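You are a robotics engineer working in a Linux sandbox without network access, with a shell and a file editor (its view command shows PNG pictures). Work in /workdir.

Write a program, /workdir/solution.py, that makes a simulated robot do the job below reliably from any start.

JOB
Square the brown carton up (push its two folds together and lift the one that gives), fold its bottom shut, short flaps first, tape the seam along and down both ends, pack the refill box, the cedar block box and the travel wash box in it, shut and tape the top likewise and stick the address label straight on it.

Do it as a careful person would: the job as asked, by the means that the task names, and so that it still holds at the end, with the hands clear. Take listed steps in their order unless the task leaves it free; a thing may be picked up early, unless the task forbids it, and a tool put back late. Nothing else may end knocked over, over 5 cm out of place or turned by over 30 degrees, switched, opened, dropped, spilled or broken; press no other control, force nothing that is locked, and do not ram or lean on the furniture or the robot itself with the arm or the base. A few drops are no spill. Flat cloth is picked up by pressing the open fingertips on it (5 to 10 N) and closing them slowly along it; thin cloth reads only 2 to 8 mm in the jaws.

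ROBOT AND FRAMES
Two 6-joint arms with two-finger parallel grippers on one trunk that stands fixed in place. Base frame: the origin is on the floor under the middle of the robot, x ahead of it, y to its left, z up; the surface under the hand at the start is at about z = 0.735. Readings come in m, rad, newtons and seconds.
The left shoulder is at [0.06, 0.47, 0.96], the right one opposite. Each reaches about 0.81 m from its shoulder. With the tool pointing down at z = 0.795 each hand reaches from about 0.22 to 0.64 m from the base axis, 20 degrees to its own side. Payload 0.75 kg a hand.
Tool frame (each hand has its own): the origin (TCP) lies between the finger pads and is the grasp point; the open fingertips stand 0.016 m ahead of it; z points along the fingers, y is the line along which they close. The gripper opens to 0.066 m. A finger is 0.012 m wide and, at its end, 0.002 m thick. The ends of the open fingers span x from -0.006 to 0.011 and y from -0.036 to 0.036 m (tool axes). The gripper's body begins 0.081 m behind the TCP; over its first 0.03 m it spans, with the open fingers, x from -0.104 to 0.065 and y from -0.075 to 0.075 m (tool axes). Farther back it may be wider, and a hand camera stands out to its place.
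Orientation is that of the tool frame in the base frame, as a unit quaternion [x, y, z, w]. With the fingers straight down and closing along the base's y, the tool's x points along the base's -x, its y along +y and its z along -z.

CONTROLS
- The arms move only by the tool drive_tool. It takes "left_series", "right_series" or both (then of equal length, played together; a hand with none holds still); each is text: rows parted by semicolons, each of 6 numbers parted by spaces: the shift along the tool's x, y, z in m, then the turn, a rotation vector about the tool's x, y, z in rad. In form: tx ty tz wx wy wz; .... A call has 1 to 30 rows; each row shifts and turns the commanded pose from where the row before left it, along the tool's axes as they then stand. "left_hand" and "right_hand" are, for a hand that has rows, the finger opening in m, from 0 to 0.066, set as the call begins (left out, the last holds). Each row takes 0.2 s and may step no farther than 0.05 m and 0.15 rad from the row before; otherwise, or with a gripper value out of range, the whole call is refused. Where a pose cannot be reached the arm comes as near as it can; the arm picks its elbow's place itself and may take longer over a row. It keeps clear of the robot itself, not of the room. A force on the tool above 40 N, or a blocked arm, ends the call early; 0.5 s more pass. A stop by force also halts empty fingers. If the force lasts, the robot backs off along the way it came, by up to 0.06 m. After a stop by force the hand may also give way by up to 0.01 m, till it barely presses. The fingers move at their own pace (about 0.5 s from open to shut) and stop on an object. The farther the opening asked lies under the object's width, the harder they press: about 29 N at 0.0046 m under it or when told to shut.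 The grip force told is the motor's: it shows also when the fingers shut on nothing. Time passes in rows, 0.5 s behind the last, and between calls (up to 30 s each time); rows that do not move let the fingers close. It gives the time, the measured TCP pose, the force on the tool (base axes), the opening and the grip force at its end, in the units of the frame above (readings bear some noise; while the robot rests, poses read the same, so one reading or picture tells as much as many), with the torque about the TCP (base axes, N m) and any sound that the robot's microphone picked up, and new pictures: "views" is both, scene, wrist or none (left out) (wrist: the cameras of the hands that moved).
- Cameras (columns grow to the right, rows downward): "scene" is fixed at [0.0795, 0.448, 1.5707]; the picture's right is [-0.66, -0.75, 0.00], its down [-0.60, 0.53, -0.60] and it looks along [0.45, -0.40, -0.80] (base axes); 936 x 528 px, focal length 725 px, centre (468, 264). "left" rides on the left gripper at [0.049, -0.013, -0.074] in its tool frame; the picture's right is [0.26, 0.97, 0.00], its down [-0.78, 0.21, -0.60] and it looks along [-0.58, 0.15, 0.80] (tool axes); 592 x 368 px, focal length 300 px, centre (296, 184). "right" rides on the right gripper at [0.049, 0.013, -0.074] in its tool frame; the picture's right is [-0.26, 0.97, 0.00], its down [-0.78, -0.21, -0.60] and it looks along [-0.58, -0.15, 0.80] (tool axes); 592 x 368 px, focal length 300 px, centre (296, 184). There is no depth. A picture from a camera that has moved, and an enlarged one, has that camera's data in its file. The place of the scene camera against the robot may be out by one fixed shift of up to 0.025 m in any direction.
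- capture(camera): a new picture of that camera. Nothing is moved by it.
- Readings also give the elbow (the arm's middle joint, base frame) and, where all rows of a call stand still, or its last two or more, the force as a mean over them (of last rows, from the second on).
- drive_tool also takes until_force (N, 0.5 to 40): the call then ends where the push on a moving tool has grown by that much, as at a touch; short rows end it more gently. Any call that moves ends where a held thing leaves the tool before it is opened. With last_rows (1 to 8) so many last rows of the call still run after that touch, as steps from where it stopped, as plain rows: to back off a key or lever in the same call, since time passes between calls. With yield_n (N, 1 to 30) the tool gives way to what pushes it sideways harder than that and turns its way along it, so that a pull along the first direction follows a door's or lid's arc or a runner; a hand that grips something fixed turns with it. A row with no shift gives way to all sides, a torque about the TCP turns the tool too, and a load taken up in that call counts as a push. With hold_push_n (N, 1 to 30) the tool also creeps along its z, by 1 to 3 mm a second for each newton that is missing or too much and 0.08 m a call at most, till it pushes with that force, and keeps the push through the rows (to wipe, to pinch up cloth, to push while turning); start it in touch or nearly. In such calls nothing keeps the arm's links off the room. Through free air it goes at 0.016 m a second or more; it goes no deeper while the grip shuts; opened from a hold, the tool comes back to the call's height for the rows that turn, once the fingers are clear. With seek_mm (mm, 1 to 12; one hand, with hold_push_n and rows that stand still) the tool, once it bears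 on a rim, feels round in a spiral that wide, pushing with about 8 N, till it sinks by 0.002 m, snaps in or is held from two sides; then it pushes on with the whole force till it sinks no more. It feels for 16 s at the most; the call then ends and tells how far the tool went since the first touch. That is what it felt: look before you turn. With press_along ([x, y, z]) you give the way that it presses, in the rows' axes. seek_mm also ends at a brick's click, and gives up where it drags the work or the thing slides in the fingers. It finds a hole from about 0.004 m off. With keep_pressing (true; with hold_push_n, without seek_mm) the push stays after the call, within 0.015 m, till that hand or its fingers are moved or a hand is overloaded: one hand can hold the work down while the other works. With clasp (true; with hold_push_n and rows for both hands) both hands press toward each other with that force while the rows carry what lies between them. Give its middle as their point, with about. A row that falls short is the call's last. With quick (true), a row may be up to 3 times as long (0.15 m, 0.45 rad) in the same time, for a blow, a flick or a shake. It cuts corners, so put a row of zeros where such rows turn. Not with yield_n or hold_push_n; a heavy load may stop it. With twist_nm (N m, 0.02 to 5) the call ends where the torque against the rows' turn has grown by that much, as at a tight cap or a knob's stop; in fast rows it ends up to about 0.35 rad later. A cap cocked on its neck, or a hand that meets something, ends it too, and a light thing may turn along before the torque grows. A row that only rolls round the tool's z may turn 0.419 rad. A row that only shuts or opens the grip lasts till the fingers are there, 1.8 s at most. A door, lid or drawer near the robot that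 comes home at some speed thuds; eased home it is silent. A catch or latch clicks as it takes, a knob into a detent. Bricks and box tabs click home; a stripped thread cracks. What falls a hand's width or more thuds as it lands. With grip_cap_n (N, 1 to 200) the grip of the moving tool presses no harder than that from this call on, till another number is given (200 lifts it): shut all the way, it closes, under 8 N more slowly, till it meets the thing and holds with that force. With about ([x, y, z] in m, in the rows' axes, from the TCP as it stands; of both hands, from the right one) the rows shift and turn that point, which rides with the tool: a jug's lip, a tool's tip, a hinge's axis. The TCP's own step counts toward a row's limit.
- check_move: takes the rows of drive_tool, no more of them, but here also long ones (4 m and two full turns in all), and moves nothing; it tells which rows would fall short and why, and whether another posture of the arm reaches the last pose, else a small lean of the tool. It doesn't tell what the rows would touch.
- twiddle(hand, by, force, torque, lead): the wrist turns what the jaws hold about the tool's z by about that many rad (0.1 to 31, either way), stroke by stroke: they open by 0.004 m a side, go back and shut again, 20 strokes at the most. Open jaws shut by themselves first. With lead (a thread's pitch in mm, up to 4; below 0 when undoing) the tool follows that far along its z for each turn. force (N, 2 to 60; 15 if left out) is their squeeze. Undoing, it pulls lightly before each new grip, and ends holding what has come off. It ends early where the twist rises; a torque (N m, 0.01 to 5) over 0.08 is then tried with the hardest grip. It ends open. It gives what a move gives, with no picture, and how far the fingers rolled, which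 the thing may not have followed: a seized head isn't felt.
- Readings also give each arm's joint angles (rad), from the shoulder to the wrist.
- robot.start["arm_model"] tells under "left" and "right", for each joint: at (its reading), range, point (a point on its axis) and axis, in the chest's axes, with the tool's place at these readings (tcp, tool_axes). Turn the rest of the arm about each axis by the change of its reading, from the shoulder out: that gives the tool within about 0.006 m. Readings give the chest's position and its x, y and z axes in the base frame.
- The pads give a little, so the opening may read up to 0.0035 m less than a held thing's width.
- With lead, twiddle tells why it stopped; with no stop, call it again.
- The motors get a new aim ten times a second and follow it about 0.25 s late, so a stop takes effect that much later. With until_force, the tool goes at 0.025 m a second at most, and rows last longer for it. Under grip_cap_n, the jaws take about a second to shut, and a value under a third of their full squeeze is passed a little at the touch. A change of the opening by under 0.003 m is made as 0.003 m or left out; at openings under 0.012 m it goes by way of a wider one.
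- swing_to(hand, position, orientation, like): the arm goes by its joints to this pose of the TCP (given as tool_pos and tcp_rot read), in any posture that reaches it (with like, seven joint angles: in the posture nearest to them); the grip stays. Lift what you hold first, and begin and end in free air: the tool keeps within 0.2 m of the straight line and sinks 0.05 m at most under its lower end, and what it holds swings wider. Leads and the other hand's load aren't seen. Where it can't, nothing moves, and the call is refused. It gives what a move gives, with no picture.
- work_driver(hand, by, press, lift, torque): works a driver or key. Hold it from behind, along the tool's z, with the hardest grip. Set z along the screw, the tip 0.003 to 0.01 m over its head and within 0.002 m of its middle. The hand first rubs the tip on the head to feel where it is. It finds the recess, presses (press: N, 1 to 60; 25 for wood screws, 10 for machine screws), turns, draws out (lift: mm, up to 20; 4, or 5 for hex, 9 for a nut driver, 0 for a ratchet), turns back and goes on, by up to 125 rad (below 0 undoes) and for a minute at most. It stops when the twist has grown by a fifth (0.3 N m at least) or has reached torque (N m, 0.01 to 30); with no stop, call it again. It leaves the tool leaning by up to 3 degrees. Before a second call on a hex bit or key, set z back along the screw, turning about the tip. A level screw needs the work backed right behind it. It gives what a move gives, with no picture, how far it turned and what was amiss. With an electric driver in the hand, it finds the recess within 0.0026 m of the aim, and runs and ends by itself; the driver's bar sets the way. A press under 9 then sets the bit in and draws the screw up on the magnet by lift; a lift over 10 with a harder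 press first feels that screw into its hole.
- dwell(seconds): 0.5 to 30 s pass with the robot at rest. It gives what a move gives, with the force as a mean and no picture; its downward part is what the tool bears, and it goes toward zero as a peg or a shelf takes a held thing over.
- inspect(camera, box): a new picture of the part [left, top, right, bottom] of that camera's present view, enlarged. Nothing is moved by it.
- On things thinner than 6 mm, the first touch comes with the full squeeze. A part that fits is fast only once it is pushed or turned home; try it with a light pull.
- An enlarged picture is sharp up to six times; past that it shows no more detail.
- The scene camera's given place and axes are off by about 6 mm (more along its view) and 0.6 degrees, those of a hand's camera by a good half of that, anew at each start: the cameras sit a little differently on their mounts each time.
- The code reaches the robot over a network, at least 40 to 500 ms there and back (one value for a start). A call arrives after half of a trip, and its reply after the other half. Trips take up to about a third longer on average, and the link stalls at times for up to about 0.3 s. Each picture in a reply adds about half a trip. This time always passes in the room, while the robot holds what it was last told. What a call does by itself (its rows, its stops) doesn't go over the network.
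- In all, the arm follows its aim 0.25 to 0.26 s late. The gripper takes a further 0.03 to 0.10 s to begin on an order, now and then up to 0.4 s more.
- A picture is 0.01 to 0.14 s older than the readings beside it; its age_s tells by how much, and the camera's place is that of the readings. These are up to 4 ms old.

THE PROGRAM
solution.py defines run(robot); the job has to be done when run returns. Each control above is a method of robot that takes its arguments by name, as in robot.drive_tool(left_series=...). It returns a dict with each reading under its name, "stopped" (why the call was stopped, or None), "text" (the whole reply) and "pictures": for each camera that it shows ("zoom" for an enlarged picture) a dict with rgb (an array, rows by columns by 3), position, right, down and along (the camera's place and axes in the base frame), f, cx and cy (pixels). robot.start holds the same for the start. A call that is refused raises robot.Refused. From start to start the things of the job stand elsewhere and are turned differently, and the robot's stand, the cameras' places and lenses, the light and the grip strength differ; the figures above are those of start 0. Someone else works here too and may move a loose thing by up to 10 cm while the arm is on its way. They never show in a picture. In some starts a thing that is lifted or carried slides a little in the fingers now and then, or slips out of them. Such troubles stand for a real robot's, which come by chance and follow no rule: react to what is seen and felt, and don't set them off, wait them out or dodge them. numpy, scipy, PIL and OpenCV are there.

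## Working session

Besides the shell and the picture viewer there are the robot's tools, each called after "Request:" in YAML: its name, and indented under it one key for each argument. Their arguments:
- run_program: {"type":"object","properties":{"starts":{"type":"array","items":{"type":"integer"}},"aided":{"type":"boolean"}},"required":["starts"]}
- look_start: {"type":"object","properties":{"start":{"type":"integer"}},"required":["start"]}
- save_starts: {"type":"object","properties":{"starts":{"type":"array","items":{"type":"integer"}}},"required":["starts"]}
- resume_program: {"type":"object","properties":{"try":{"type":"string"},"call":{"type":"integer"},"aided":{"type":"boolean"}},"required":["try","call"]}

Start 0 reads:
time: 0.0
left_tool_pos: [0.4101, 0.2969, 0.9804]
left_tcp_rot: [0.002, 1.0, 0.005, -0.01]
left_wrist_force: [0.6, -0.7, -0.5]
left_ft_torque: [-0.02, 0.02, 0.02]
left_grip_width: 0.0659
left_grasp_force: 0.2
left_joint angles: [0.459, 0.147, 0.0, 1.653, -0.002, 1.365, 0.456]
left_elbow: [0.152, 0.424, 1.248]
right_tool_pos: [0.351, -0.0225, 1.0293]
right_tcp_rot: [-0.005, 1.0, -0.01, -0.007]
right_wrist_force: [-0.5, -0.9, -0.1]
right_ft_torque: [-0.02, -0.02, 0.02]
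right_grip_width: 0.0659
right_grasp_force: 0.0
right_joint angles: [0.993, 0.803, 0.0, 0.417, 0.002, 1.948, 0.986]
right_elbow: [0.2, -0.2549, 1.1259]
chest position: [-0.0, 0.0003, 0.9603]
chest axes: [[1.0, 0.0, 0.0], [0.0, 1.0, 0.0], [0.0, 0.0, 1.0]]
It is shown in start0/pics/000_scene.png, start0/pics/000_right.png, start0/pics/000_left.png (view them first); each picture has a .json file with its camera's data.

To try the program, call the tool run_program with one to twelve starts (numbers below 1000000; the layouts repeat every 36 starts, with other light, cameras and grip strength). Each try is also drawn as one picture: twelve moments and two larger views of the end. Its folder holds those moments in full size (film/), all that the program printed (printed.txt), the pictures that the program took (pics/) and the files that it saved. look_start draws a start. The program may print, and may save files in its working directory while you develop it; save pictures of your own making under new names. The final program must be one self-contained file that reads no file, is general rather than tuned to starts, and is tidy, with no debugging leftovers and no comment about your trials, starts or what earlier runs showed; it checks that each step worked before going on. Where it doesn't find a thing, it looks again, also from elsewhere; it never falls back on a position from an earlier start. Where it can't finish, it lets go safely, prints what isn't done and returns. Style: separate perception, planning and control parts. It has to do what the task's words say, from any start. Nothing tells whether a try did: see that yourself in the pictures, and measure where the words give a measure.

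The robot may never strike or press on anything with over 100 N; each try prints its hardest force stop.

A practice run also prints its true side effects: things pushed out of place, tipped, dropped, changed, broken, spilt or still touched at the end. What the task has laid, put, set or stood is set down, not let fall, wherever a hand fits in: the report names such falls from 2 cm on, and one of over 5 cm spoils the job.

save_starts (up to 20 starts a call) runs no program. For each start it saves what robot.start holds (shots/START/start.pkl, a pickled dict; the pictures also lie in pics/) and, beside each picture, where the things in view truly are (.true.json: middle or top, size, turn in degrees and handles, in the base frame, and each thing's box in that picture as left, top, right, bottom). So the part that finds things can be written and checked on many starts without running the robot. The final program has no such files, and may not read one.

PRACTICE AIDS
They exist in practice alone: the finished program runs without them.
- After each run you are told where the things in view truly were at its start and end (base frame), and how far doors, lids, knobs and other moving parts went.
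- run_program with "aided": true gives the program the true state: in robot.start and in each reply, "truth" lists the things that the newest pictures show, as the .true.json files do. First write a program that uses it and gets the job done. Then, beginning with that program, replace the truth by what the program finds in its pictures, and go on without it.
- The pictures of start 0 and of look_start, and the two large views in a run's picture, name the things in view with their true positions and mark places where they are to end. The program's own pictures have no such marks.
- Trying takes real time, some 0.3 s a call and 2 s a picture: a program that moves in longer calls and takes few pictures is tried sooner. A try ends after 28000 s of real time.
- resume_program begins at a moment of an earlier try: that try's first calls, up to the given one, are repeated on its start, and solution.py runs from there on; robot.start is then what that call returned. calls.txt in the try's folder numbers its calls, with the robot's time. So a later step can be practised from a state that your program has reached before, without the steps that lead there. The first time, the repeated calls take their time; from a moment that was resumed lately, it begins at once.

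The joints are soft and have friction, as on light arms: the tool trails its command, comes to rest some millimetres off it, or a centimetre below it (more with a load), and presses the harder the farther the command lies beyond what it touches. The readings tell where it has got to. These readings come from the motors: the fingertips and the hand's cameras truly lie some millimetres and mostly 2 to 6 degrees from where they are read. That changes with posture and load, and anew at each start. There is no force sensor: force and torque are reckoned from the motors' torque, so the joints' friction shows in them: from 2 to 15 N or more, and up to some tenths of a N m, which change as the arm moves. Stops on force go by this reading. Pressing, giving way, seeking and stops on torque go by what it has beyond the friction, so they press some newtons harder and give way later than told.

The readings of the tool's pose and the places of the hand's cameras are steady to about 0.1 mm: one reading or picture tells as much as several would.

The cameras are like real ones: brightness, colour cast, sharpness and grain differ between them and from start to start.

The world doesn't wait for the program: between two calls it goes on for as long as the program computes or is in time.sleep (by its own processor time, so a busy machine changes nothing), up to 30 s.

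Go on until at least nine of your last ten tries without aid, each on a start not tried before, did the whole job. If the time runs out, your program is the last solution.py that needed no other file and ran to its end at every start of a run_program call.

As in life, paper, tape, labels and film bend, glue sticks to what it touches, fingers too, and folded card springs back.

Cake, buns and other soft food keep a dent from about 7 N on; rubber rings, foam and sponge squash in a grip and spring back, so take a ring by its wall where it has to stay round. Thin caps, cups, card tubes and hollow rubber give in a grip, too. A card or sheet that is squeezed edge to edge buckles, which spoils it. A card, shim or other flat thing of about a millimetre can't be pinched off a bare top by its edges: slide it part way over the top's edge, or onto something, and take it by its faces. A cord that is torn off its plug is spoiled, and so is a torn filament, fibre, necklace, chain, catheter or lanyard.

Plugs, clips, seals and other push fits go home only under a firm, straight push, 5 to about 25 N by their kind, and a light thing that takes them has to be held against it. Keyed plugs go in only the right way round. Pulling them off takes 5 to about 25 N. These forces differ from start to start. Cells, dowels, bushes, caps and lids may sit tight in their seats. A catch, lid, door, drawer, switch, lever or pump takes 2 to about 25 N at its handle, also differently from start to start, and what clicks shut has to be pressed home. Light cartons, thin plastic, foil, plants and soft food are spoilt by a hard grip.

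```bash
cd /workdir && ls -laR . | head -50 && cat start0/pics/*.json; nproc; free -g; python3 --version
```

```text
.:
total 16
drwxr-xr-x  4 agent agent 4096 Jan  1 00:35 .
drwxr-xr-x 22 root  root  4096 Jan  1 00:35 ..
drwxr-xr-x  2 agent agent 4096 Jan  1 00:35 pics
drwxr-xr-x  3 agent agent 4096 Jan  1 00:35 start0

./pics:
total 8
drwxr-xr-x 2 agent agent 4096 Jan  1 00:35 .
drwxr-xr-x 4 agent agent 4096 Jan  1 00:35 ..

./start0:
total 12
drwxr-xr-x 3 agent agent 4096 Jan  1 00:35 .
drwxr-xr-x 4 agent agent 4096 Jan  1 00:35 ..
drwxr-xr-x 2 agent agent 4096 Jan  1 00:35 pics

./start0/pics:
total 1256
drwxr-xr-x 2 agent agent   4096 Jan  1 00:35 .
drwxr-xr-x 3 agent agent   4096 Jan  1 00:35 ..
-rw-r--r-- 1 agent agent    198 Jan  1  1970 000_left.json
-rw-r--r-- 1 agent agent 257739 Jan  1  1970 000_left.png
-rw-r--r-- 1 agent agent    199 Jan  1  1970 000_right.json
-rw-r--r-- 1 agent agent 323186 Jan  1  1970 000_right.png
-rw-r--r-- 1 agent agent    198 Jan  1  1970 000_scene.json
-rw-r--r-- 1 agent agent 680975 Jan  1  1970 000_scene.png
{"position": [0.3627, 0.2824, 1.0556], "right": [-0.2527, 0.9674, 0.0148], "down": [0.7864, 0.1965, 0.5856], "along": [0.5635, 0.1596, -0.8105], "f": 299.6, "cx": 296.0, "cy": 184.0, "age_s": 0.049}{"position": [0.3036, -0.009, 1.1038], "right": [0.2485, 0.9684, -0.0224], "down": [0.785, -0.1877, 0.5904], "along": [0.5675, -0.1642, -0.8068], "f": 299.6, "cx": 296.0, "cy": 184.0, "age_s": 0.038}{"position": [0.0795, 0.448, 1.5707], "right": [-0.6616, -0.7498, 0.0], "down": [-0.5992, 0.5287, -0.6012], "along": [0.4508, -0.3978, -0.7991], "f": 725.3, "cx": 468.0, "cy": 264.0, "age_s": 0.028}2
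               total        used        free      shared  buff/cache   available
Mem:               3           0           3           0           0           3
Swap:              0           0           0
Python 3.13.15
```

View /workdir/start0/pics/000_scene.png

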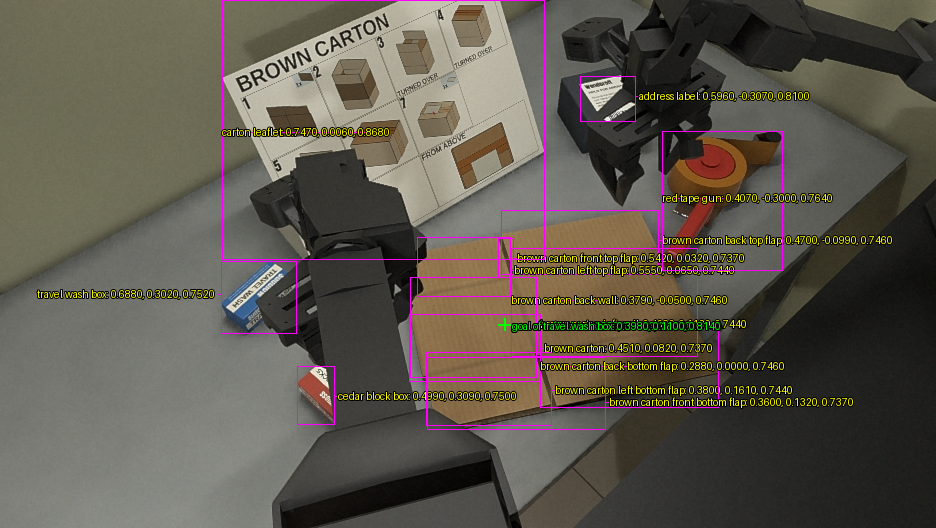

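View /workdir/start0/pics/000_right.png

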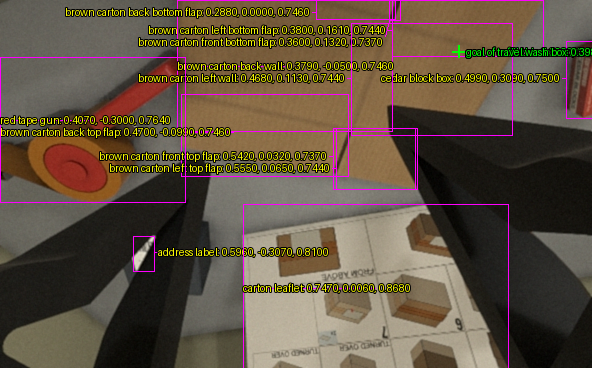

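View /workdir/start0/pics/000_left.png

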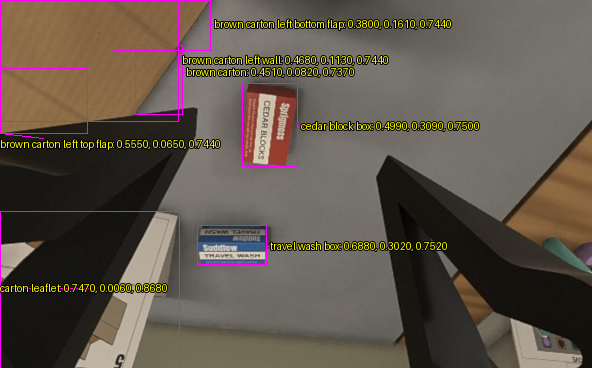

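Request:
save_starts:
  starts: [0,1,2,3,4,5,6,7,8,9,10,11,12,13,14,15,16,17,18,19]

```text
shots/0: start.pkl, pics/000_scene.true.json, pics/000_right.true.json, pics/000_left.true.json
shots/1: start.pkl, pics/000_scene.true.json, pics/000_right.true.json, pics/000_left.true.json
shots/2: start.pkl, pics/000_scene.true.json, pics/000_right.true.json, pics/000_left.true.json
shots/3: start.pkl, pics/000_scene.true.json, pics/000_right.true.json, pics/000_left.true.json
shots/4: start.pkl, pics/000_scene.true.json, pics/000_right.true.json, pics/000_left.true.json
shots/5: start.pkl, pics/000_scene.true.json, pics/000_right.true.json, pics/000_left.true.json
shots/6: start.pkl, pics/000_scene.true.json, pics/000_right.true.json, pics/000_left.true.json
shots/7: start.pkl, pics/000_scene.true.json, pics/000_right.true.json, pics/000_left.true.json
shots/8: start.pkl, pics/000_scene.true.json, pics/000_right.true.json, pics/000_left.true.json
shots/9: start.pkl, pics/000_scene.true.json, pics/000_right.true.json, pics/000_left.true.json
shots/10: start.pkl, pics/000_scene.true.json, pics/000_right.true.json, pics/000_left.true.json
shots/11: start.pkl, pics/000_scene.true.json, pics/000_right.true.json, pics/000_left.true.json
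shots/12: start.pkl, pics/000_scene.true.json, pics/000_right.true.json, pics/000_left.true.json
shots/13: start.pkl, pics/000_scene.true.json, pics/000_right.true.json, pics/000_left.true.json
shots/14: start.pkl, pics/000_scene.true.json, pics/000_right.true.json, pics/000_left.true.json
shots/15: start.pkl, pics/000_scene.true.json, pics/000_right.true.json, pics/000_left.true.json
shots/16: start.pkl, pics/000_scene.true.json, pics/000_right.true.json, pics/000_left.true.json
shots/17: start.pkl, pics/000_scene.true.json, pics/000_right.true.json, pics/000_left.true.json
shots/18: start.pkl, pics/000_scene.true.json, pics/000_right.true.json, pics/000_left.true.json
shots/19: start.pkl, pics/000_scene.true.json, pics/000_right.true.json, pics/000_left.true.json
```

Request:
look_start:
  start: 1

```text
time: 0.0
left_tool_pos: [0.3723, 0.2549, 1.049]
left_tcp_rot: [0.001, 1.0, 0.007, -0.007]
left_wrist_force: [-0.8, 0.3, 0.7]
left_ft_torque: [0.03, 0.05, 0.01]
left_grip_width: 0.0659
left_grasp_force: 0.2
left_joint angles: [0.604, 0.08, 0.0, 1.51, -0.003, 1.573, 0.602]
left_elbow: [0.1279, 0.4229, 1.254]
right_tool_pos: [0.3485, -0.0457, 1.0236]
right_tcp_rot: [-0.004, 1.0, -0.009, -0.007]
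right_wrist_force: [0.6, 0.0, 0.0]
right_ft_torque: [0.04, 0.0, 0.01]
right_grip_width: 0.0659
right_grasp_force: 0.1
right_joint angles: [0.972, 0.62, 0.0, 0.773, 0.002, 1.773, 0.965]
right_elbow: [0.1851, -0.286, 1.17]
chest position: [-0.0001, 0.0002, 0.9603]
chest axes: [[1.0, 0.0, 0.0], [0.0, 1.0, 0.0], [0.0, 0.0, 1.0]]
pictures: runs/002_start1/pics/000_scene.png, runs/002_start1/pics/000_right.png, runs/002_start1/pics/000_left.png
```

```bash
cd /workdir && ls shots/0 shots/0/pics && cat shots/0/pics/000_scene.true.json && python3 -c "
import pickle
s=pickle.load(open('shots/0/start.pkl','rb'))
for k,v in s.items():
    if k=='pictures':
        for c,p in v.items(): print(c,{a:(b if a!='rgb' else b.shape) for a,b in p.items()})
    else: print(k,':',v)
"
```

```text
shots/0:
pics
start.pkl

shots/0/pics:
000_left.json
000_left.png
000_left.true.json
000_right.json
000_right.png
000_right.true.json
000_scene.json
000_scene.png
000_scene.true.json
{"time_s": 0.0, "things": [{"name": "brown carton", "centre": [0.451, 0.082, 0.737], "size": [0.22, 0.131, 0.004], "yaw": -119.0, "tilt": 0, "foot_top_z": [0.735, 0.739], "box": [409, 314, 540, 381]}, {"name": "brown carton inside", "top": [0.398, 0.11, 0.814], "size": [0.208, 0.138], "yaw": -119.0}, {"name": "cedar block box", "centre": [0.499, 0.309, 0.75], "size": [0.08, 0.05, 0.03], "yaw": 7.0, "tilt": 0, "foot_top_z": [0.735, 0.765], "box": [297, 366, 334, 424]}, {"name": "travel wash box", "centre": [0.688, 0.302, 0.752], "size": [0.09, 0.044, 0.035], "yaw": 102.0, "tilt": 0, "foot_top_z": [0.735, 0.77], "box": [221, 261, 296, 333]}, {"name": "address label", "centre": [0.596, -0.307, 0.81], "size": [0.076, 0.114, 0.0], "yaw": -113.0, "tilt": 0, "foot_top_z": [0.809, 0.811], "box": [580, 76, 635, 121]}, {"name":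 "brown carton left bottom flap", "centre": [0.38, 0.161, 0.744], "handles": [[0.342, 0.154, 0.745]], "moves": "turns", "axis": [-0.48, -0.88, 0.03], "pivot": [0.413, 0.142, 0.744], "now": 0.0, "shut_open": [90.0, 0.0], "box": [426, 352, 551, 425]}, {"name": "brown carton back wall", "centre": [0.379, -0.05, 0.746], "moves": "turns", "axis": [-0.88, 0.48, 0.0], "pivot": [0.326, -0.146, 0.743], "now": 178.0, "shut_open": [90.0, 0.0], "box": [511, 248, 697, 356]}, {"name": "brown carton back bottom flap", "centre": [0.288, 0.0, 0.746], "handles": [[0.244, -0.017, 0.746]], "moves": "turns", "axis": [-0.48, -0.88, 0.0], "pivot": [0.321, -0.018, 0.746], "now": 0.0, "shut_open": [90.0, 0.0], "box": [540, 324, 718, 407]}, {"name": "brown carton front bottom flap", "centre": [0.36, 0.132, 0.737], "handles": [[0.351, 0.177, 0.737]], "moves": "turns", "axis": [0.48, 0.88, 0.0], "pivot": [0.393, 0.113, 0.737], "now": 0.0, "shut_open": [90.0, 0.0], "box": [427, 357, 605, 429]}, {"name": "brown carton left wall", "centre": [0.468, 0.113, 0.744], "moves": "turns", "axis": [-0.88, 0.48, 0.0], "pivot": [0.432, 0.047, 0.744], "now": 2.0, "shut_open": [90.0, 0.0], "box": [410, 277, 536, 377]}, {"name": "brown carton back top flap", "centre": [0.47, -0.099, 0.746], "handles": [[0.496, -0.114, 0.746]], "moves": "turns", "axis": [0.48, 0.88, 0.0], "pivot": [0.436, -0.081, 0.746], "now": 0.0, "shut_open": [90.0, 0.0], "box": [501, 210, 658, 274]}, {"name": "brown carton front top flap", "centre": [0.542, 0.032, 0.737], "handles": [[0.568, 0.018, 0.737]], "moves": "turns", "axis": [-0.48, -0.88, 0.0], "pivot": [0.508, 0.05, 0.737], "now": 0.0, "shut_open": [90.0, 0.0], "box": [498, 238, 513, 277]}, {"name": "brown carton left top flap", "centre": [0.555, 0.065, 0.744], "handles": [[0.581, 0.05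, 0.744]], "moves": "turns", "axis": [0.48, 0.88, -0.03], "pivot": [0.522, 0.083, 0.744], "now": 0.0, "shut_open": [90.0, 0.0], "box": [417, 237, 510, 296]}, {"name": "red tape gun", "centre": [0.407, -0.3, 0.764], "size": [0.307, 0.125, 0.058], "yaw": -75.0, "tilt": 0, "foot_top_z": [0.735, 0.793], "handles": [[0.367, -0.213, 0.764]], "box": [662, 131, 782, 270]}, {"name": "carton leaflet", "centre": [0.747, 0.006, 0.868], "size": [0.42, 0.193, 0.265], "yaw": -93.0, "tilt": 0, "foot_top_z": [0.735, 1.0], "box": [222, 0, 544, 259]}]}stopped : None
text : time: 0.0
left_tool_pos: [0.4101, 0.2969, 0.9804]
left_tcp_rot: [0.002, 1.0, 0.005, -0.01]
left_wrist_force: [0.6, -0.7, -0.5]
left_ft_torque: [-0.02, 0.02, 0.02]
left_grip_width: 0.0659
left_grasp_force: 0.2
left_joint angles: [0.459, 0.147, 0.0, 1.653, -0.002, 1.365, 0.456]
left_elbow: [0.152, 0.424, 1.248]
right_tool_pos: [0.351, -0.0225, 1.0293]
right_tcp_rot: [-0.005, 1.0, -0.01, -0.007]
right_wrist_force: [-0.5, -0.9, -0.1]
right_ft_torque: [-0.02, -0.02, 0.02]
right_grip_width: 0.0659
right_grasp_force: 0.0
right_joint angles: [0.993, 0.803, 0.0, 0.417, 0.002, 1.948, 0.986]
right_elbow: [0.2, -0.2549, 1.1259]
chest position: [-0.0, 0.0003, 0.9603]
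chest axes: [[1.0, 0.0, 0.0], [0.0, 1.0, 0.0], [0.0, 0.0, 1.0]]
time : 0.0
left_tool_pos : [0.4101, 0.2969, 0.9804]
left_tcp_rot : [0.002, 1.0, 0.005, -0.01]
left_wrist_force : [0.6, -0.7, -0.5]
left_ft_torque : [-0.02, 0.02, 0.02]
left_grip_width : 0.0659
left_grasp_force : 0.2
left_joint angles : [0.459, 0.147, 0.0, 1.653, -0.002, 1.365, 0.456]
left_elbow : [0.152, 0.424, 1.248]
right_tool_pos : [0.351, -0.0225, 1.0293]
right_tcp_rot : [-0.005, 1.0, -0.01, -0.007]
right_wrist_force : [-0.5, -0.9, -0.1]
right_ft_torque : [-0.02, -0.02, 0.02]
right_grip_width : 0.0659
right_grasp_force : 0.0
right_joint angles : [0.993, 0.803, 0.0, 0.417, 0.002, 1.948, 0.986]
right_elbow : [0.2, -0.2549, 1.1259]
chest position : [-0.0, 0.0003, 0.9603]
chest axes : [[1.0, 0.0, 0.0], [0.0, 1.0, 0.0], [0.0, 0.0, 1.0]]
scene {'position': array([0.0795, 0.448 , 1.5707]), 'right': array([-0.6616, -0.7498,  0.    ]), 'down': array([-0.5992,  0.5287, -0.6012]), 'along': array([ 0.4508, -0.3978, -0.7991]), 'f': 725.3, 'cx': 468.0, 'cy': 264.0, 'age_s': 0.028, 'rgb': (528, 936, 3)}
right {'position': array([ 0.3036, -0.009 ,  1.1038]), 'right': array([ 0.2485,  0.9684, -0.0224]), 'down': array([ 0.785 , -0.1877,  0.5904]), 'along': array([ 0.5675, -0.1642, -0.8068]), 'f': 299.6, 'cx': 296.0, 'cy': 184.0, 'age_s': 0.038, 'rgb': (368, 592, 3)}
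left {'position': array([0.3627, 0.2824, 1.0556]), 'right': array([-0.2527,  0.9674,  0.0148]), 'down': array([0.7864, 0.1965, 0.5856]), 'along': array([ 0.5635,  0.1596, -0.8105]), 'f': 299.6, 'cx': 296.0, 'cy': 184.0, 'age_s': 0.049, 'rgb': (368, 592, 3)}
arm_model : {'left': {'at': [0.45972, 0.14608, 0.0, 1.653, -0.00105, 1.36432, 0.45623], 'range': [[-3.05433, 3.05433], [-1.81514, 1.22173], [0.0, 0.0], [0.03491, 3.10669], [-3.05433, 3.05433], [-1.8326, 2.19911], [-3.05433, 3.05433]], 'point': [[0.06, 0.47, -0.048], [0.06, 0.47, 0.0], [0.06, 0.47, 0.0], [0.1519, 0.4245, 0.2881], [0.3265, 0.3381, 0.2429], [0.4138, 0.2949, 0.2202], [0.4118, 0.296, 0.1155]], 'axis': [[0.0, 0.0, -1.0], [0.4436, 0.8962, 0.0], [0.0, 0.0, 0.0], [0.4436, 0.8962, 0.0], [-0.873, 0.4321, 0.2263], [0.4438, 0.8961, 0.001], [0.0191, -0.0106, 0.9998]], 'slides': [False, False, False, False, False, False, False], 'tcp': [0.4101, 0.297, 0.0205], 'tool_axes': [[-0.9998, 0.0028, 0.0184], [0.0029, 0.9999, 0.0105], [-0.0183, 0.0106, -0.9998]]}, 'right': {'at': [0.99379, 0.80215, 0.0, 0.41713, 0.00122, 1.94709, 0.98524], 'range': [[-3.05433, 3.05433], [-1.81514, 1.22173], [0.0, 0.0], [0.03491, 3.10669], [-3.05433, 3.05433], [-1.8326, 2.19911], [-3.05433, 3.05433]], 'point': [[0.06, -0.47, -0.0481], [0.06, -0.47, 0.0], [0.06, -0.47, 0.0], [0.2002, -0.2546, 0.1657], [0.3027, -0.0972, 0.2346], [0.3539, -0.0185, 0.269], [0.3524, -0.0206, 0.1643]], 'axis': [[0.0, 0.0, 1.0], [-0.8381, 0.5455, 0.0], [0.0, 0.0, 0.0], [-0.8381, 0.5455, 0.0], [0.5122, 0.7869, 0.3443], [-0.8383, 0.5452, 0.0011], [-0.0145, -0.0202, -0.9997]], 'slides': [False, False, False, False, False, False, False], 'tcp': [0.3511, -0.0225, 0.0693], 'tool_axes': [[-0.9999, -0.008, 0.0139], [-0.0083, 0.9998, -0.0201], [-0.0137, -0.0202, -0.9997]]}}
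```

View /workdir/runs/002_start1/pics/000_scene.png

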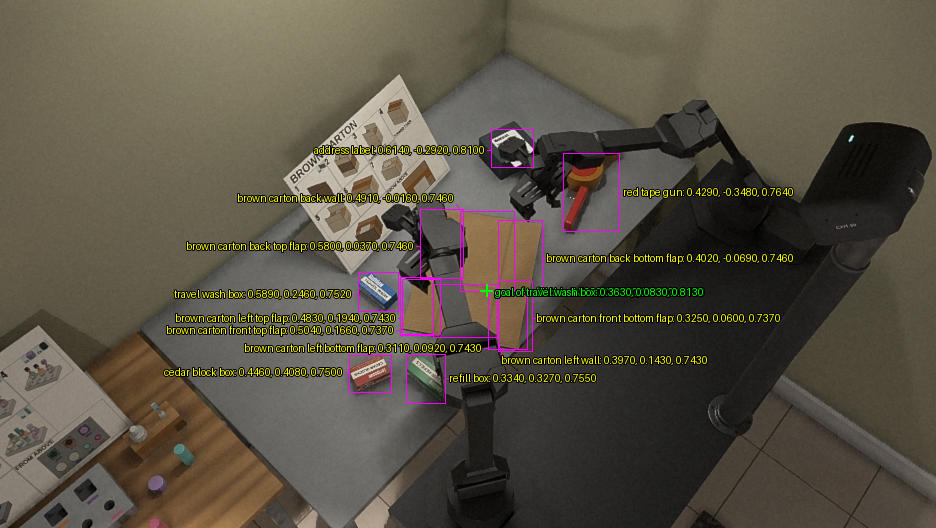

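View /workdir/shots/0/pics/000_scene.png

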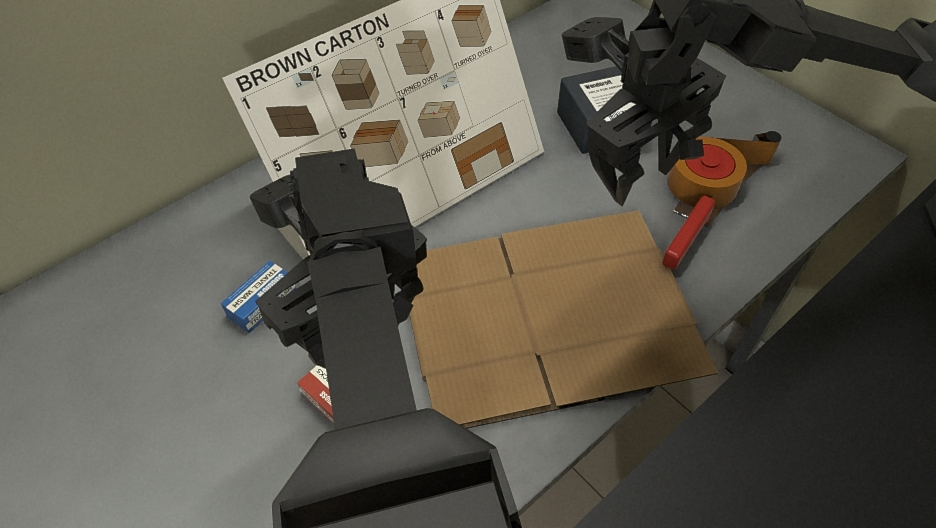

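Request:
save_starts:
  starts: [20,21,22,23,24,25,26,27,28,29,30,31,32,33,34,35]

```text
shots/20: start.pkl, pics/000_scene.true.json, pics/000_right.true.json, pics/000_left.true.json
shots/21: start.pkl, pics/000_scene.true.json, pics/000_right.true.json, pics/000_left.true.json
shots/22: start.pkl, pics/000_scene.true.json, pics/000_right.true.json, pics/000_left.true.json
shots/23: start.pkl, pics/000_scene.true.json, pics/000_right.true.json, pics/000_left.true.json
shots/24: start.pkl, pics/000_scene.true.json, pics/000_right.true.json, pics/000_left.true.json
shots/25: start.pkl, pics/000_scene.true.json, pics/000_right.true.json, pics/000_left.true.json
shots/26: start.pkl, pics/000_scene.true.json, pics/000_right.true.json, pics/000_left.true.json
shots/27: start.pkl, pics/000_scene.true.json, pics/000_right.true.json, pics/000_left.true.json
shots/28: start.pkl, pics/000_scene.true.json, pics/000_right.true.json, pics/000_left.true.json
shots/29: start.pkl, pics/000_scene.true.json, pics/000_right.true.json, pics/000_left.true.json
shots/30: start.pkl, pics/000_scene.true.json, pics/000_right.true.json, pics/000_left.true.json
shots/31: start.pkl, pics/000_scene.true.json, pics/000_right.true.json, pics/000_left.true.json
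shots/32: start.pkl, pics/000_scene.true.json, pics/000_right.true.json, pics/000_left.true.json
shots/33: start.pkl, pics/000_scene.true.json, pics/000_right.true.json, pics/000_left.true.json
shots/34: start.pkl, pics/000_scene.true.json, pics/000_right.true.json, pics/000_left.true.json
shots/35: start.pkl, pics/000_scene.true.json, pics/000_right.true.json, pics/000_left.true.json
```

```bash
cd /workdir && mkdir -p tmp && cat > tmp/sheet.py <<'E'
import sys
from PIL import Image, ImageDraw
def sheet(files,out,cols=3,w=624,labels=None):
    ims=[Image.open(f).convert('RGB') for f in files]
    h=max(int(im.height*w/im.width) for im in ims)
    rows=(len(ims)+cols-1)//cols
    S=Image.new('RGB',(cols*w,rows*h))
    for i,im in enumerate(ims):
        t=im.resize((w,int(im.height*w/im.width)),Image.LANCZOS)
        d=ImageDraw.Draw(t); d.text((4,4),labels[i] if labels else files[i][-28:],fill=(255,255,0))
        S.paste(t,((i%cols)*w,(i//cols)*h))
    S.save(out)
if __name__=='__main__':
    out=sys.argv[1]; cols=int(sys.argv[2]); w=int(sys.argv[3])
    sheet(sys.argv[4:],out,cols,w)
E
python3 tmp/sheet.py tmp/s1.png 3 624 $(for i in $(seq 0 11); do echo shots/$i/pics/000_scene.png; done)
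```

```text
(no output)
```

View /workdir/tmp/s1.png

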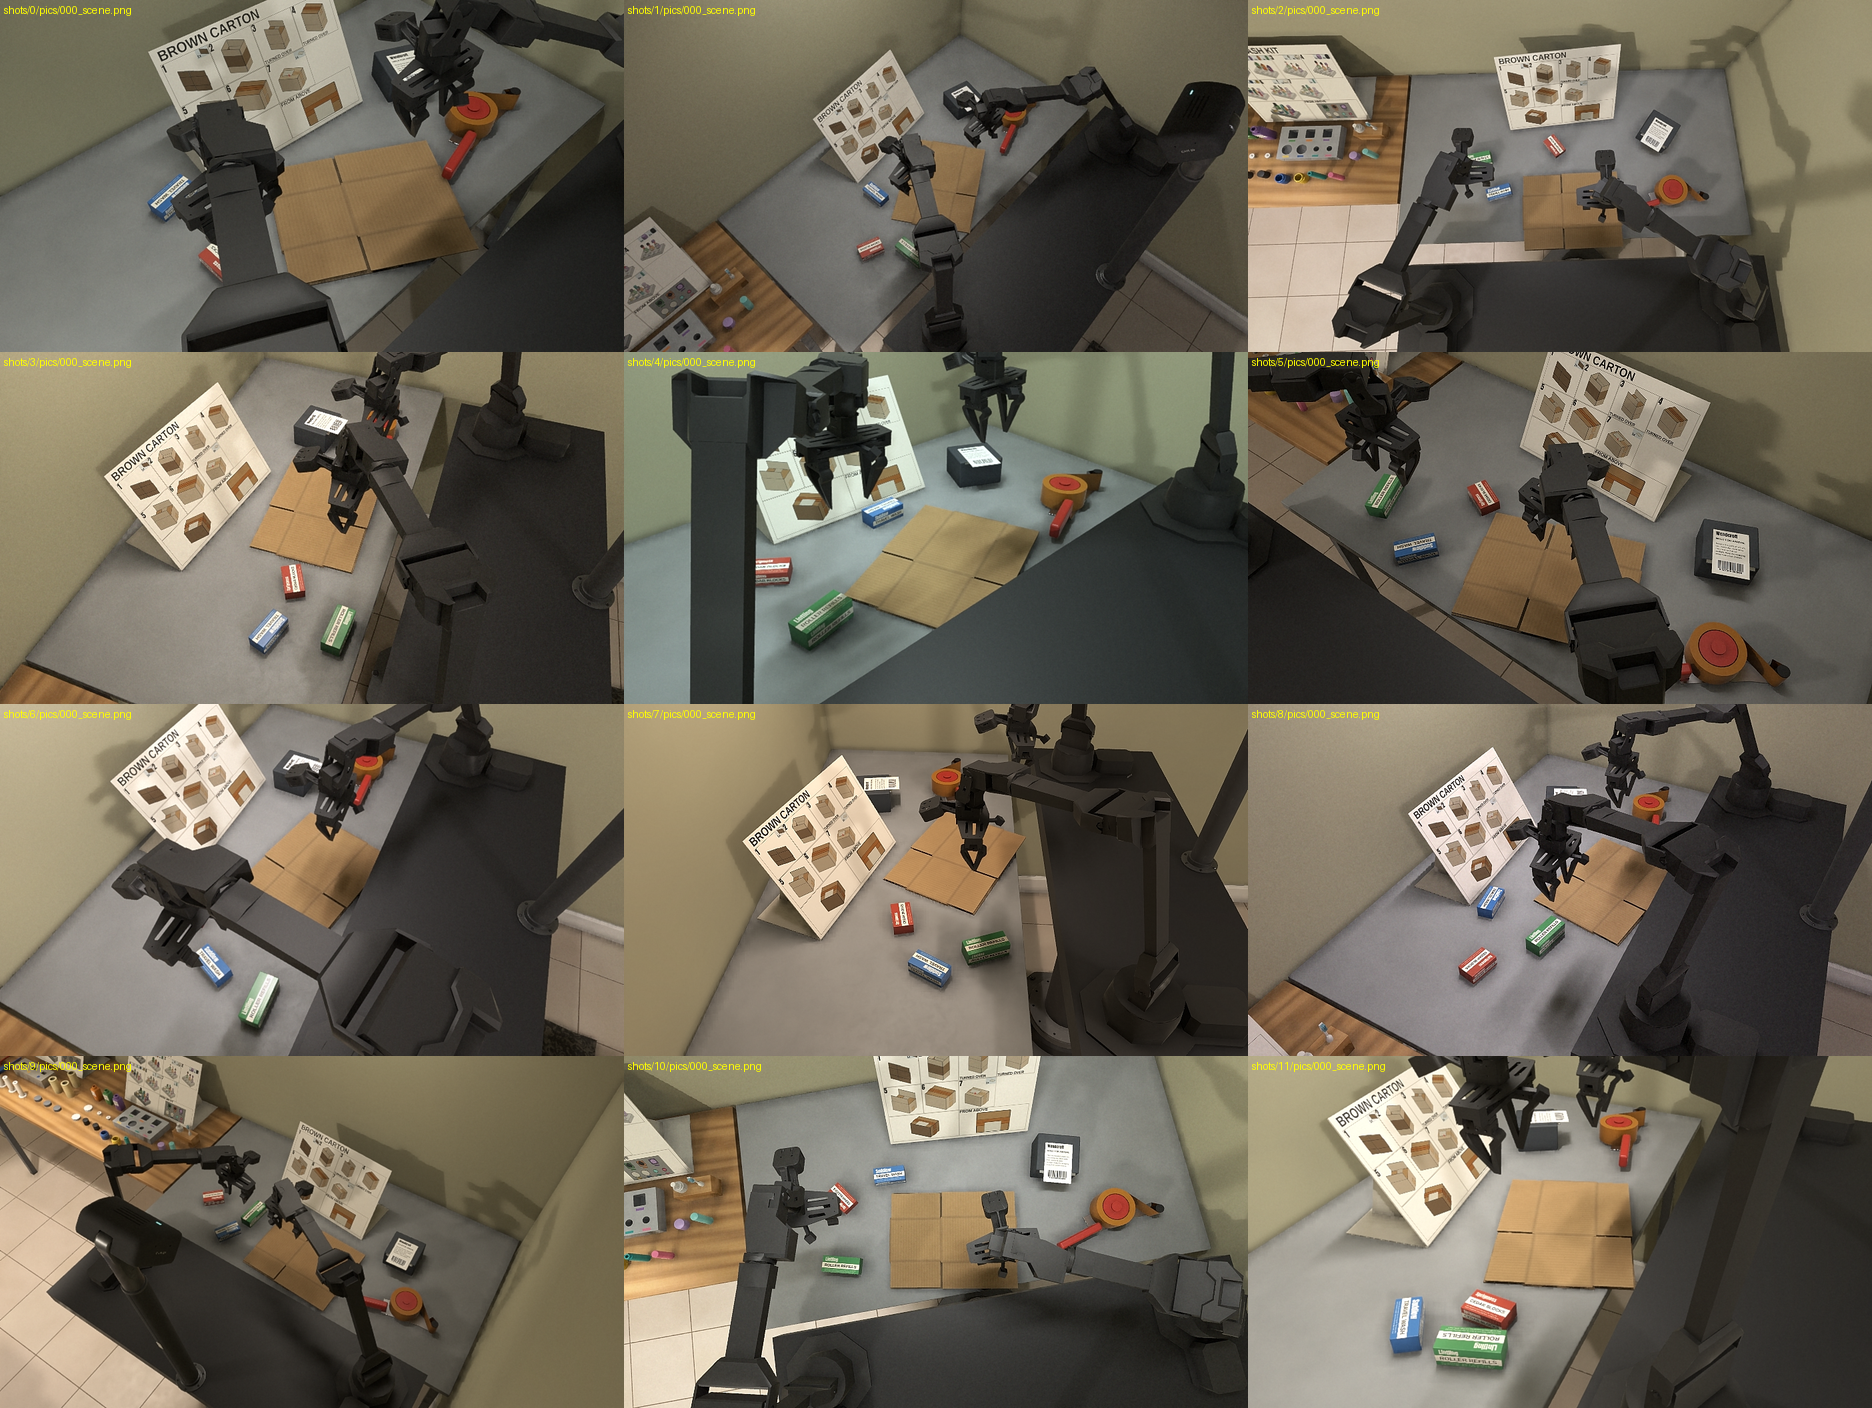

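```bash
cd /workdir && cat > tmp/tab.py <<'E'
import json,glob,pickle,numpy as np
np.set_printoptions(precision=3,suppress=True,linewidth=200)
T={}
for i in range(36):
    d={}
    for c in ['scene','left','right']:
        for t in json.load(open(f'shots/{i}/pics/000_{c}.true.json'))['things']:
            d.setdefault(t['name'],t)
    T[i]=d
pickle.dump(T,open('tmp/truth0.pkl','wb'))
names=set()
for d in T.values(): names|=set(d)
print(sorted(names))
def f(d,n):
    t=d.get(n)
    if not t: return '-'*19
    c=t.get('centre',t.get('top'))
    return '%.3f %6.3f %5.0f '%(c[0],c[1],t.get('yaw',0))
print('   carton | inside | gun | label | leaflet | refill | cedar | wash')
for i,d in T.items():
    print('%2d'%i,'|'.join(f(d,n) for n in ['brown carton','brown carton inside','red tape gun','address label','carton leaflet','refill box','cedar block box','travel wash box']))
for n in ['brown carton','brown carton inside','red tape gun','address label','carton leaflet','refill box','cedar block box','travel wash box']:
    print(n,set((tuple(d[n]['size']),tuple(d[n].get('foot_top_z',[]))) for d in T.values() if n in d))
E
python3 tmp/tab.py
```

```text
['address label', 'brown carton', 'brown carton back bottom flap', 'brown carton back top flap', 'brown carton back wall', 'brown carton front bottom flap', 'brown carton front top flap', 'brown carton inside', 'brown carton left bottom flap', 'brown carton left top flap', 'brown carton left wall', 'brown carton right bottom flap', 'brown carton right wall', 'carton leaflet', 'cedar block box', 'label feeder', 'red tape gun', 'refill box', 'travel wash box']
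   carton | inside | gun | label | leaflet | refill | cedar | wash
 0 0.451  0.082  -119 |0.398  0.110  -119 |0.407 -0.300   -75 |0.596 -0.307  -113 |0.747  0.006   -93 |-------------------|0.499  0.309     7 |0.688  0.302   102 
 1 0.415  0.113   -59 |0.363  0.083   -59 |0.429 -0.348   -72 |0.614 -0.292  -104 |-------------------|0.334  0.327     2 |0.446  0.408    69 |0.589  0.246  -179 
 2 -------------------|0.294  0.109   -89 |0.400 -0.307   -75 |0.626 -0.293  -125 |-------------------|0.558  0.393   -79 |0.608  0.094    36 |0.430  0.308   -75 
 3 0.467 -0.033   -88 |0.407 -0.036   -88 |-------------------|0.555 -0.400   -96 |-------------------|0.303  0.239    87 |0.451  0.149   -60 |0.451  0.295    74 
 4 0.343 -0.009   -67 |0.288 -0.033   -67 |0.348 -0.438   -69 |0.592 -0.392  -115 |-------------------|0.385  0.213   -78 |0.576  0.217  -126 |0.606 -0.084    91 
 5 0.415 -0.023   -72 |0.358 -0.042   -72 |0.431 -0.437   -49 |0.664 -0.396   -69 |-------------------|0.394  0.371    20 |0.527  0.172    64 |0.322  0.200   141 
 6 0.354  0.109  -103 |0.296  0.123  -103 |-------------------|0.509 -0.293   -91 |-------------------|0.293  0.401   -87 |0.543  0.263    95 |0.430  0.377   159 
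 7 0.451 -0.023  -115 |0.397  0.002  -115 |-------------------|0.681 -0.370   -81 |0.767  0.015  -109 |0.340  0.256  -158 |0.551  0.169   -77 |0.469  0.323   -28 
 8 0.342  0.102  -100 |0.284  0.112  -100 |0.340 -0.354   -72 |0.608 -0.273   -63 |-------------------|0.396  0.300  -101 |0.498  0.458    78 |0.590  0.258   100 
 9 0.385  0.047   -93 |0.325  0.050   -93 |-------------------|0.548 -0.342   -88 |0.688  0.028   -97 |0.444  0.247   175 |0.427  0.439   134 |0.322  0.285   150 
10 0.367  0.169  -100 |0.309  0.179  -100 |0.340 -0.337   -73 |0.507 -0.230  -106 |-------------------|0.337  0.421  -104 |0.532  0.396    35 |0.575  0.246   -93 
11 0.368  0.098   -70 |0.313  0.077   -70 |-------------------|0.616 -0.342   -60 |0.751  0.013   -81 |0.388  0.400    19 |0.406  0.317   179 |0.511  0.400   124 
12 0.385  0.070   -90 |0.325  0.070   -90 |0.333 -0.366   -70 |0.515 -0.325   -90 |-------------------|0.483  0.286  -103 |0.595  0.218    50 |0.579  0.007   -69 
13 0.420  0.026   -83 |0.361  0.019   -83 |0.376 -0.367   -62 |0.586 -0.340   -63 |-------------------|0.402  0.252    75 |0.427  0.393    76 |0.578  0.211   111 
14 0.469  0.076  -105 |0.412  0.092  -105 |0.497 -0.301   -56 |0.697 -0.269   -88 |-------------------|0.678  0.352   -62 |-------------------|0.447  0.276   -38 
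15 0.444  0.038   -82 |0.385  0.030   -82 |0.456 -0.346   -70 |0.644 -0.236  -109 |-------------------|0.402  0.348   -91 |0.570  0.409    44 |0.683  0.273   127 
16 0.356  0.062   -78 |0.297  0.049   -78 |0.396 -0.364   -84 |0.566 -0.355   -53 |-------------------|0.479  0.315   -13 |0.311  0.228     3 |0.578  0.047   112 
17 0.305  0.053   -84 |0.245  0.047   -84 |-------------------|0.605 -0.309  -102 |0.753  0.054   -90 |0.435  0.263    22 |0.303  0.307    74 |0.520  0.119   171 
18 0.430  0.067   -91 |0.370  0.068   -91 |0.399 -0.388   -76 |0.580 -0.292   -67 |-------------------|0.335  0.240   161 |0.472  0.239    98 |0.537  0.355    81 
19 0.369  0.004   -66 |0.315 -0.020   -66 |0.429 -0.415   -79 |0.596 -0.401   -74 |-------------------|0.346  0.313   -72 |0.453  0.318   -54 |0.586  0.024   -86 
20 0.385  0.120   -90 |0.325  0.120   -90 |0.333 -0.316   -70 |0.515 -0.275   -90 |-------------------|0.324  0.378   137 |0.607  0.178   -20 |0.539  0.283  -118 
21 0.424 -0.007  -104 |0.366  0.007  -104 |0.391 -0.456   -74 |0.607 -0.374  -115 |-------------------|0.330  0.354   114 |-------------------|0.513  0.255  -119 
22 0.435  0.120   -90 |0.375  0.120   -90 |0.383 -0.315   -70 |0.565 -0.275   -90 |-------------------|0.368  0.318   138 |0.646  0.124   172 |0.577  0.300    95 
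23 0.435  0.020   -90 |0.375  0.020   -90 |0.383 -0.416   -70 |0.565 -0.375   -90 |-------------------|0.337  0.324    57 |0.550  0.269    53 |0.629  0.130     5 
24 0.437  0.161   -76 |0.380  0.147   -76 |-------------------|0.692 -0.310   -96 |-------------------|0.531  0.374    18 |0.633  0.265    57 |0.676  0.136   135 
25 0.404  0.052   -79 |0.345  0.041   -79 |0.492 -0.404   -61 |0.687 -0.377   -86 |-------------------|0.385  0.324    71 |0.669  0.176  -178 |0.494  0.258    68 
26 0.435  0.120   -90 |0.375  0.120   -90 |0.383 -0.316   -70 |0.565 -0.275   -90 |-------------------|0.344  0.383  -164 |0.652  0.310   152 |0.649  0.154   -96 
27 0.453 -0.058  -102 |0.395 -0.046  -102 |0.397 -0.498   -74 |0.576 -0.442  -118 |-------------------|0.372  0.167   107 |0.612  0.133    90 |0.499  0.156   -44 
28 0.390  0.164   -83 |0.331  0.157   -83 |0.383 -0.332   -75 |0.616 -0.281   -62 |0.764  0.069   -93 |0.328  0.401   -58 |0.594  0.281    25 |0.480  0.415  -122 
29 0.496  0.019  -112 |0.441  0.041  -112 |0.375 -0.427   -70 |0.572 -0.320   -93 |-------------------|0.421  0.364  -174 |0.361  0.221    99 |0.596  0.287    93 
30 0.448 -0.070   -94 |0.388 -0.066   -94 |-------------------|0.573 -0.459   -94 |-------------------|0.333  0.125   147 |0.357  0.241   106 |0.544  0.110   121 
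31 0.422  0.079   -79 |0.363  0.067   -79 |0.450 -0.357   -68 |0.643 -0.298   -61 |-------------------|0.333  0.319   174 |0.612  0.153   161 |0.571  0.334   -96 
32 -------------------|0.266  0.039   -68 |0.346 -0.354   -75 |0.507 -0.379   -77 |-------------------|0.307  0.405   -79 |0.597  0.280   175 |0.564  0.072   167 
33 0.390  0.014   -76 |0.332  0.000   -76 |0.389 -0.406   -73 |0.578 -0.317   -60 |-------------------|0.342  0.215  -179 |0.480  0.304    27 |0.585  0.281   -88 
34 0.435  0.070   -90 |0.375  0.070   -90 |-------------------|0.565 -0.325   -90 |-------------------|0.346  0.349   -59 |0.476  0.377   119 |0.627  0.299   154 
35 0.405  0.069   -79 |0.347  0.057   -79 |0.405 -0.413   -86 |0.594 -0.389  -113 |0.747 -0.037   -90 |-------------------|0.467  0.257  -144 |0.603  0.094    94 
brown carton {((0.22, 0.131, 0.004), (0.735, 0.74)), ((0.22, 0.131, 0.004), (0.735, 0.738)), ((0.22, 0.131, 0.004), (0.735, 0.739))}
brown carton inside {((0.208, 0.138), ())}
red tape gun {((0.307, 0.125, 0.058), (0.735, 0.793))}
address label {((0.076, 0.114, 0.0), (0.809, 0.811))}
carton leaflet {((0.42, 0.193, 0.265), (0.735, 1.0))}
refill box {((0.105, 0.046, 0.04), (0.735, 0.775))}
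cedar block box {((0.08, 0.05, 0.03), (0.735, 0.765))}
travel wash box {((0.09, 0.044, 0.035), (0.735, 0.77))}
```

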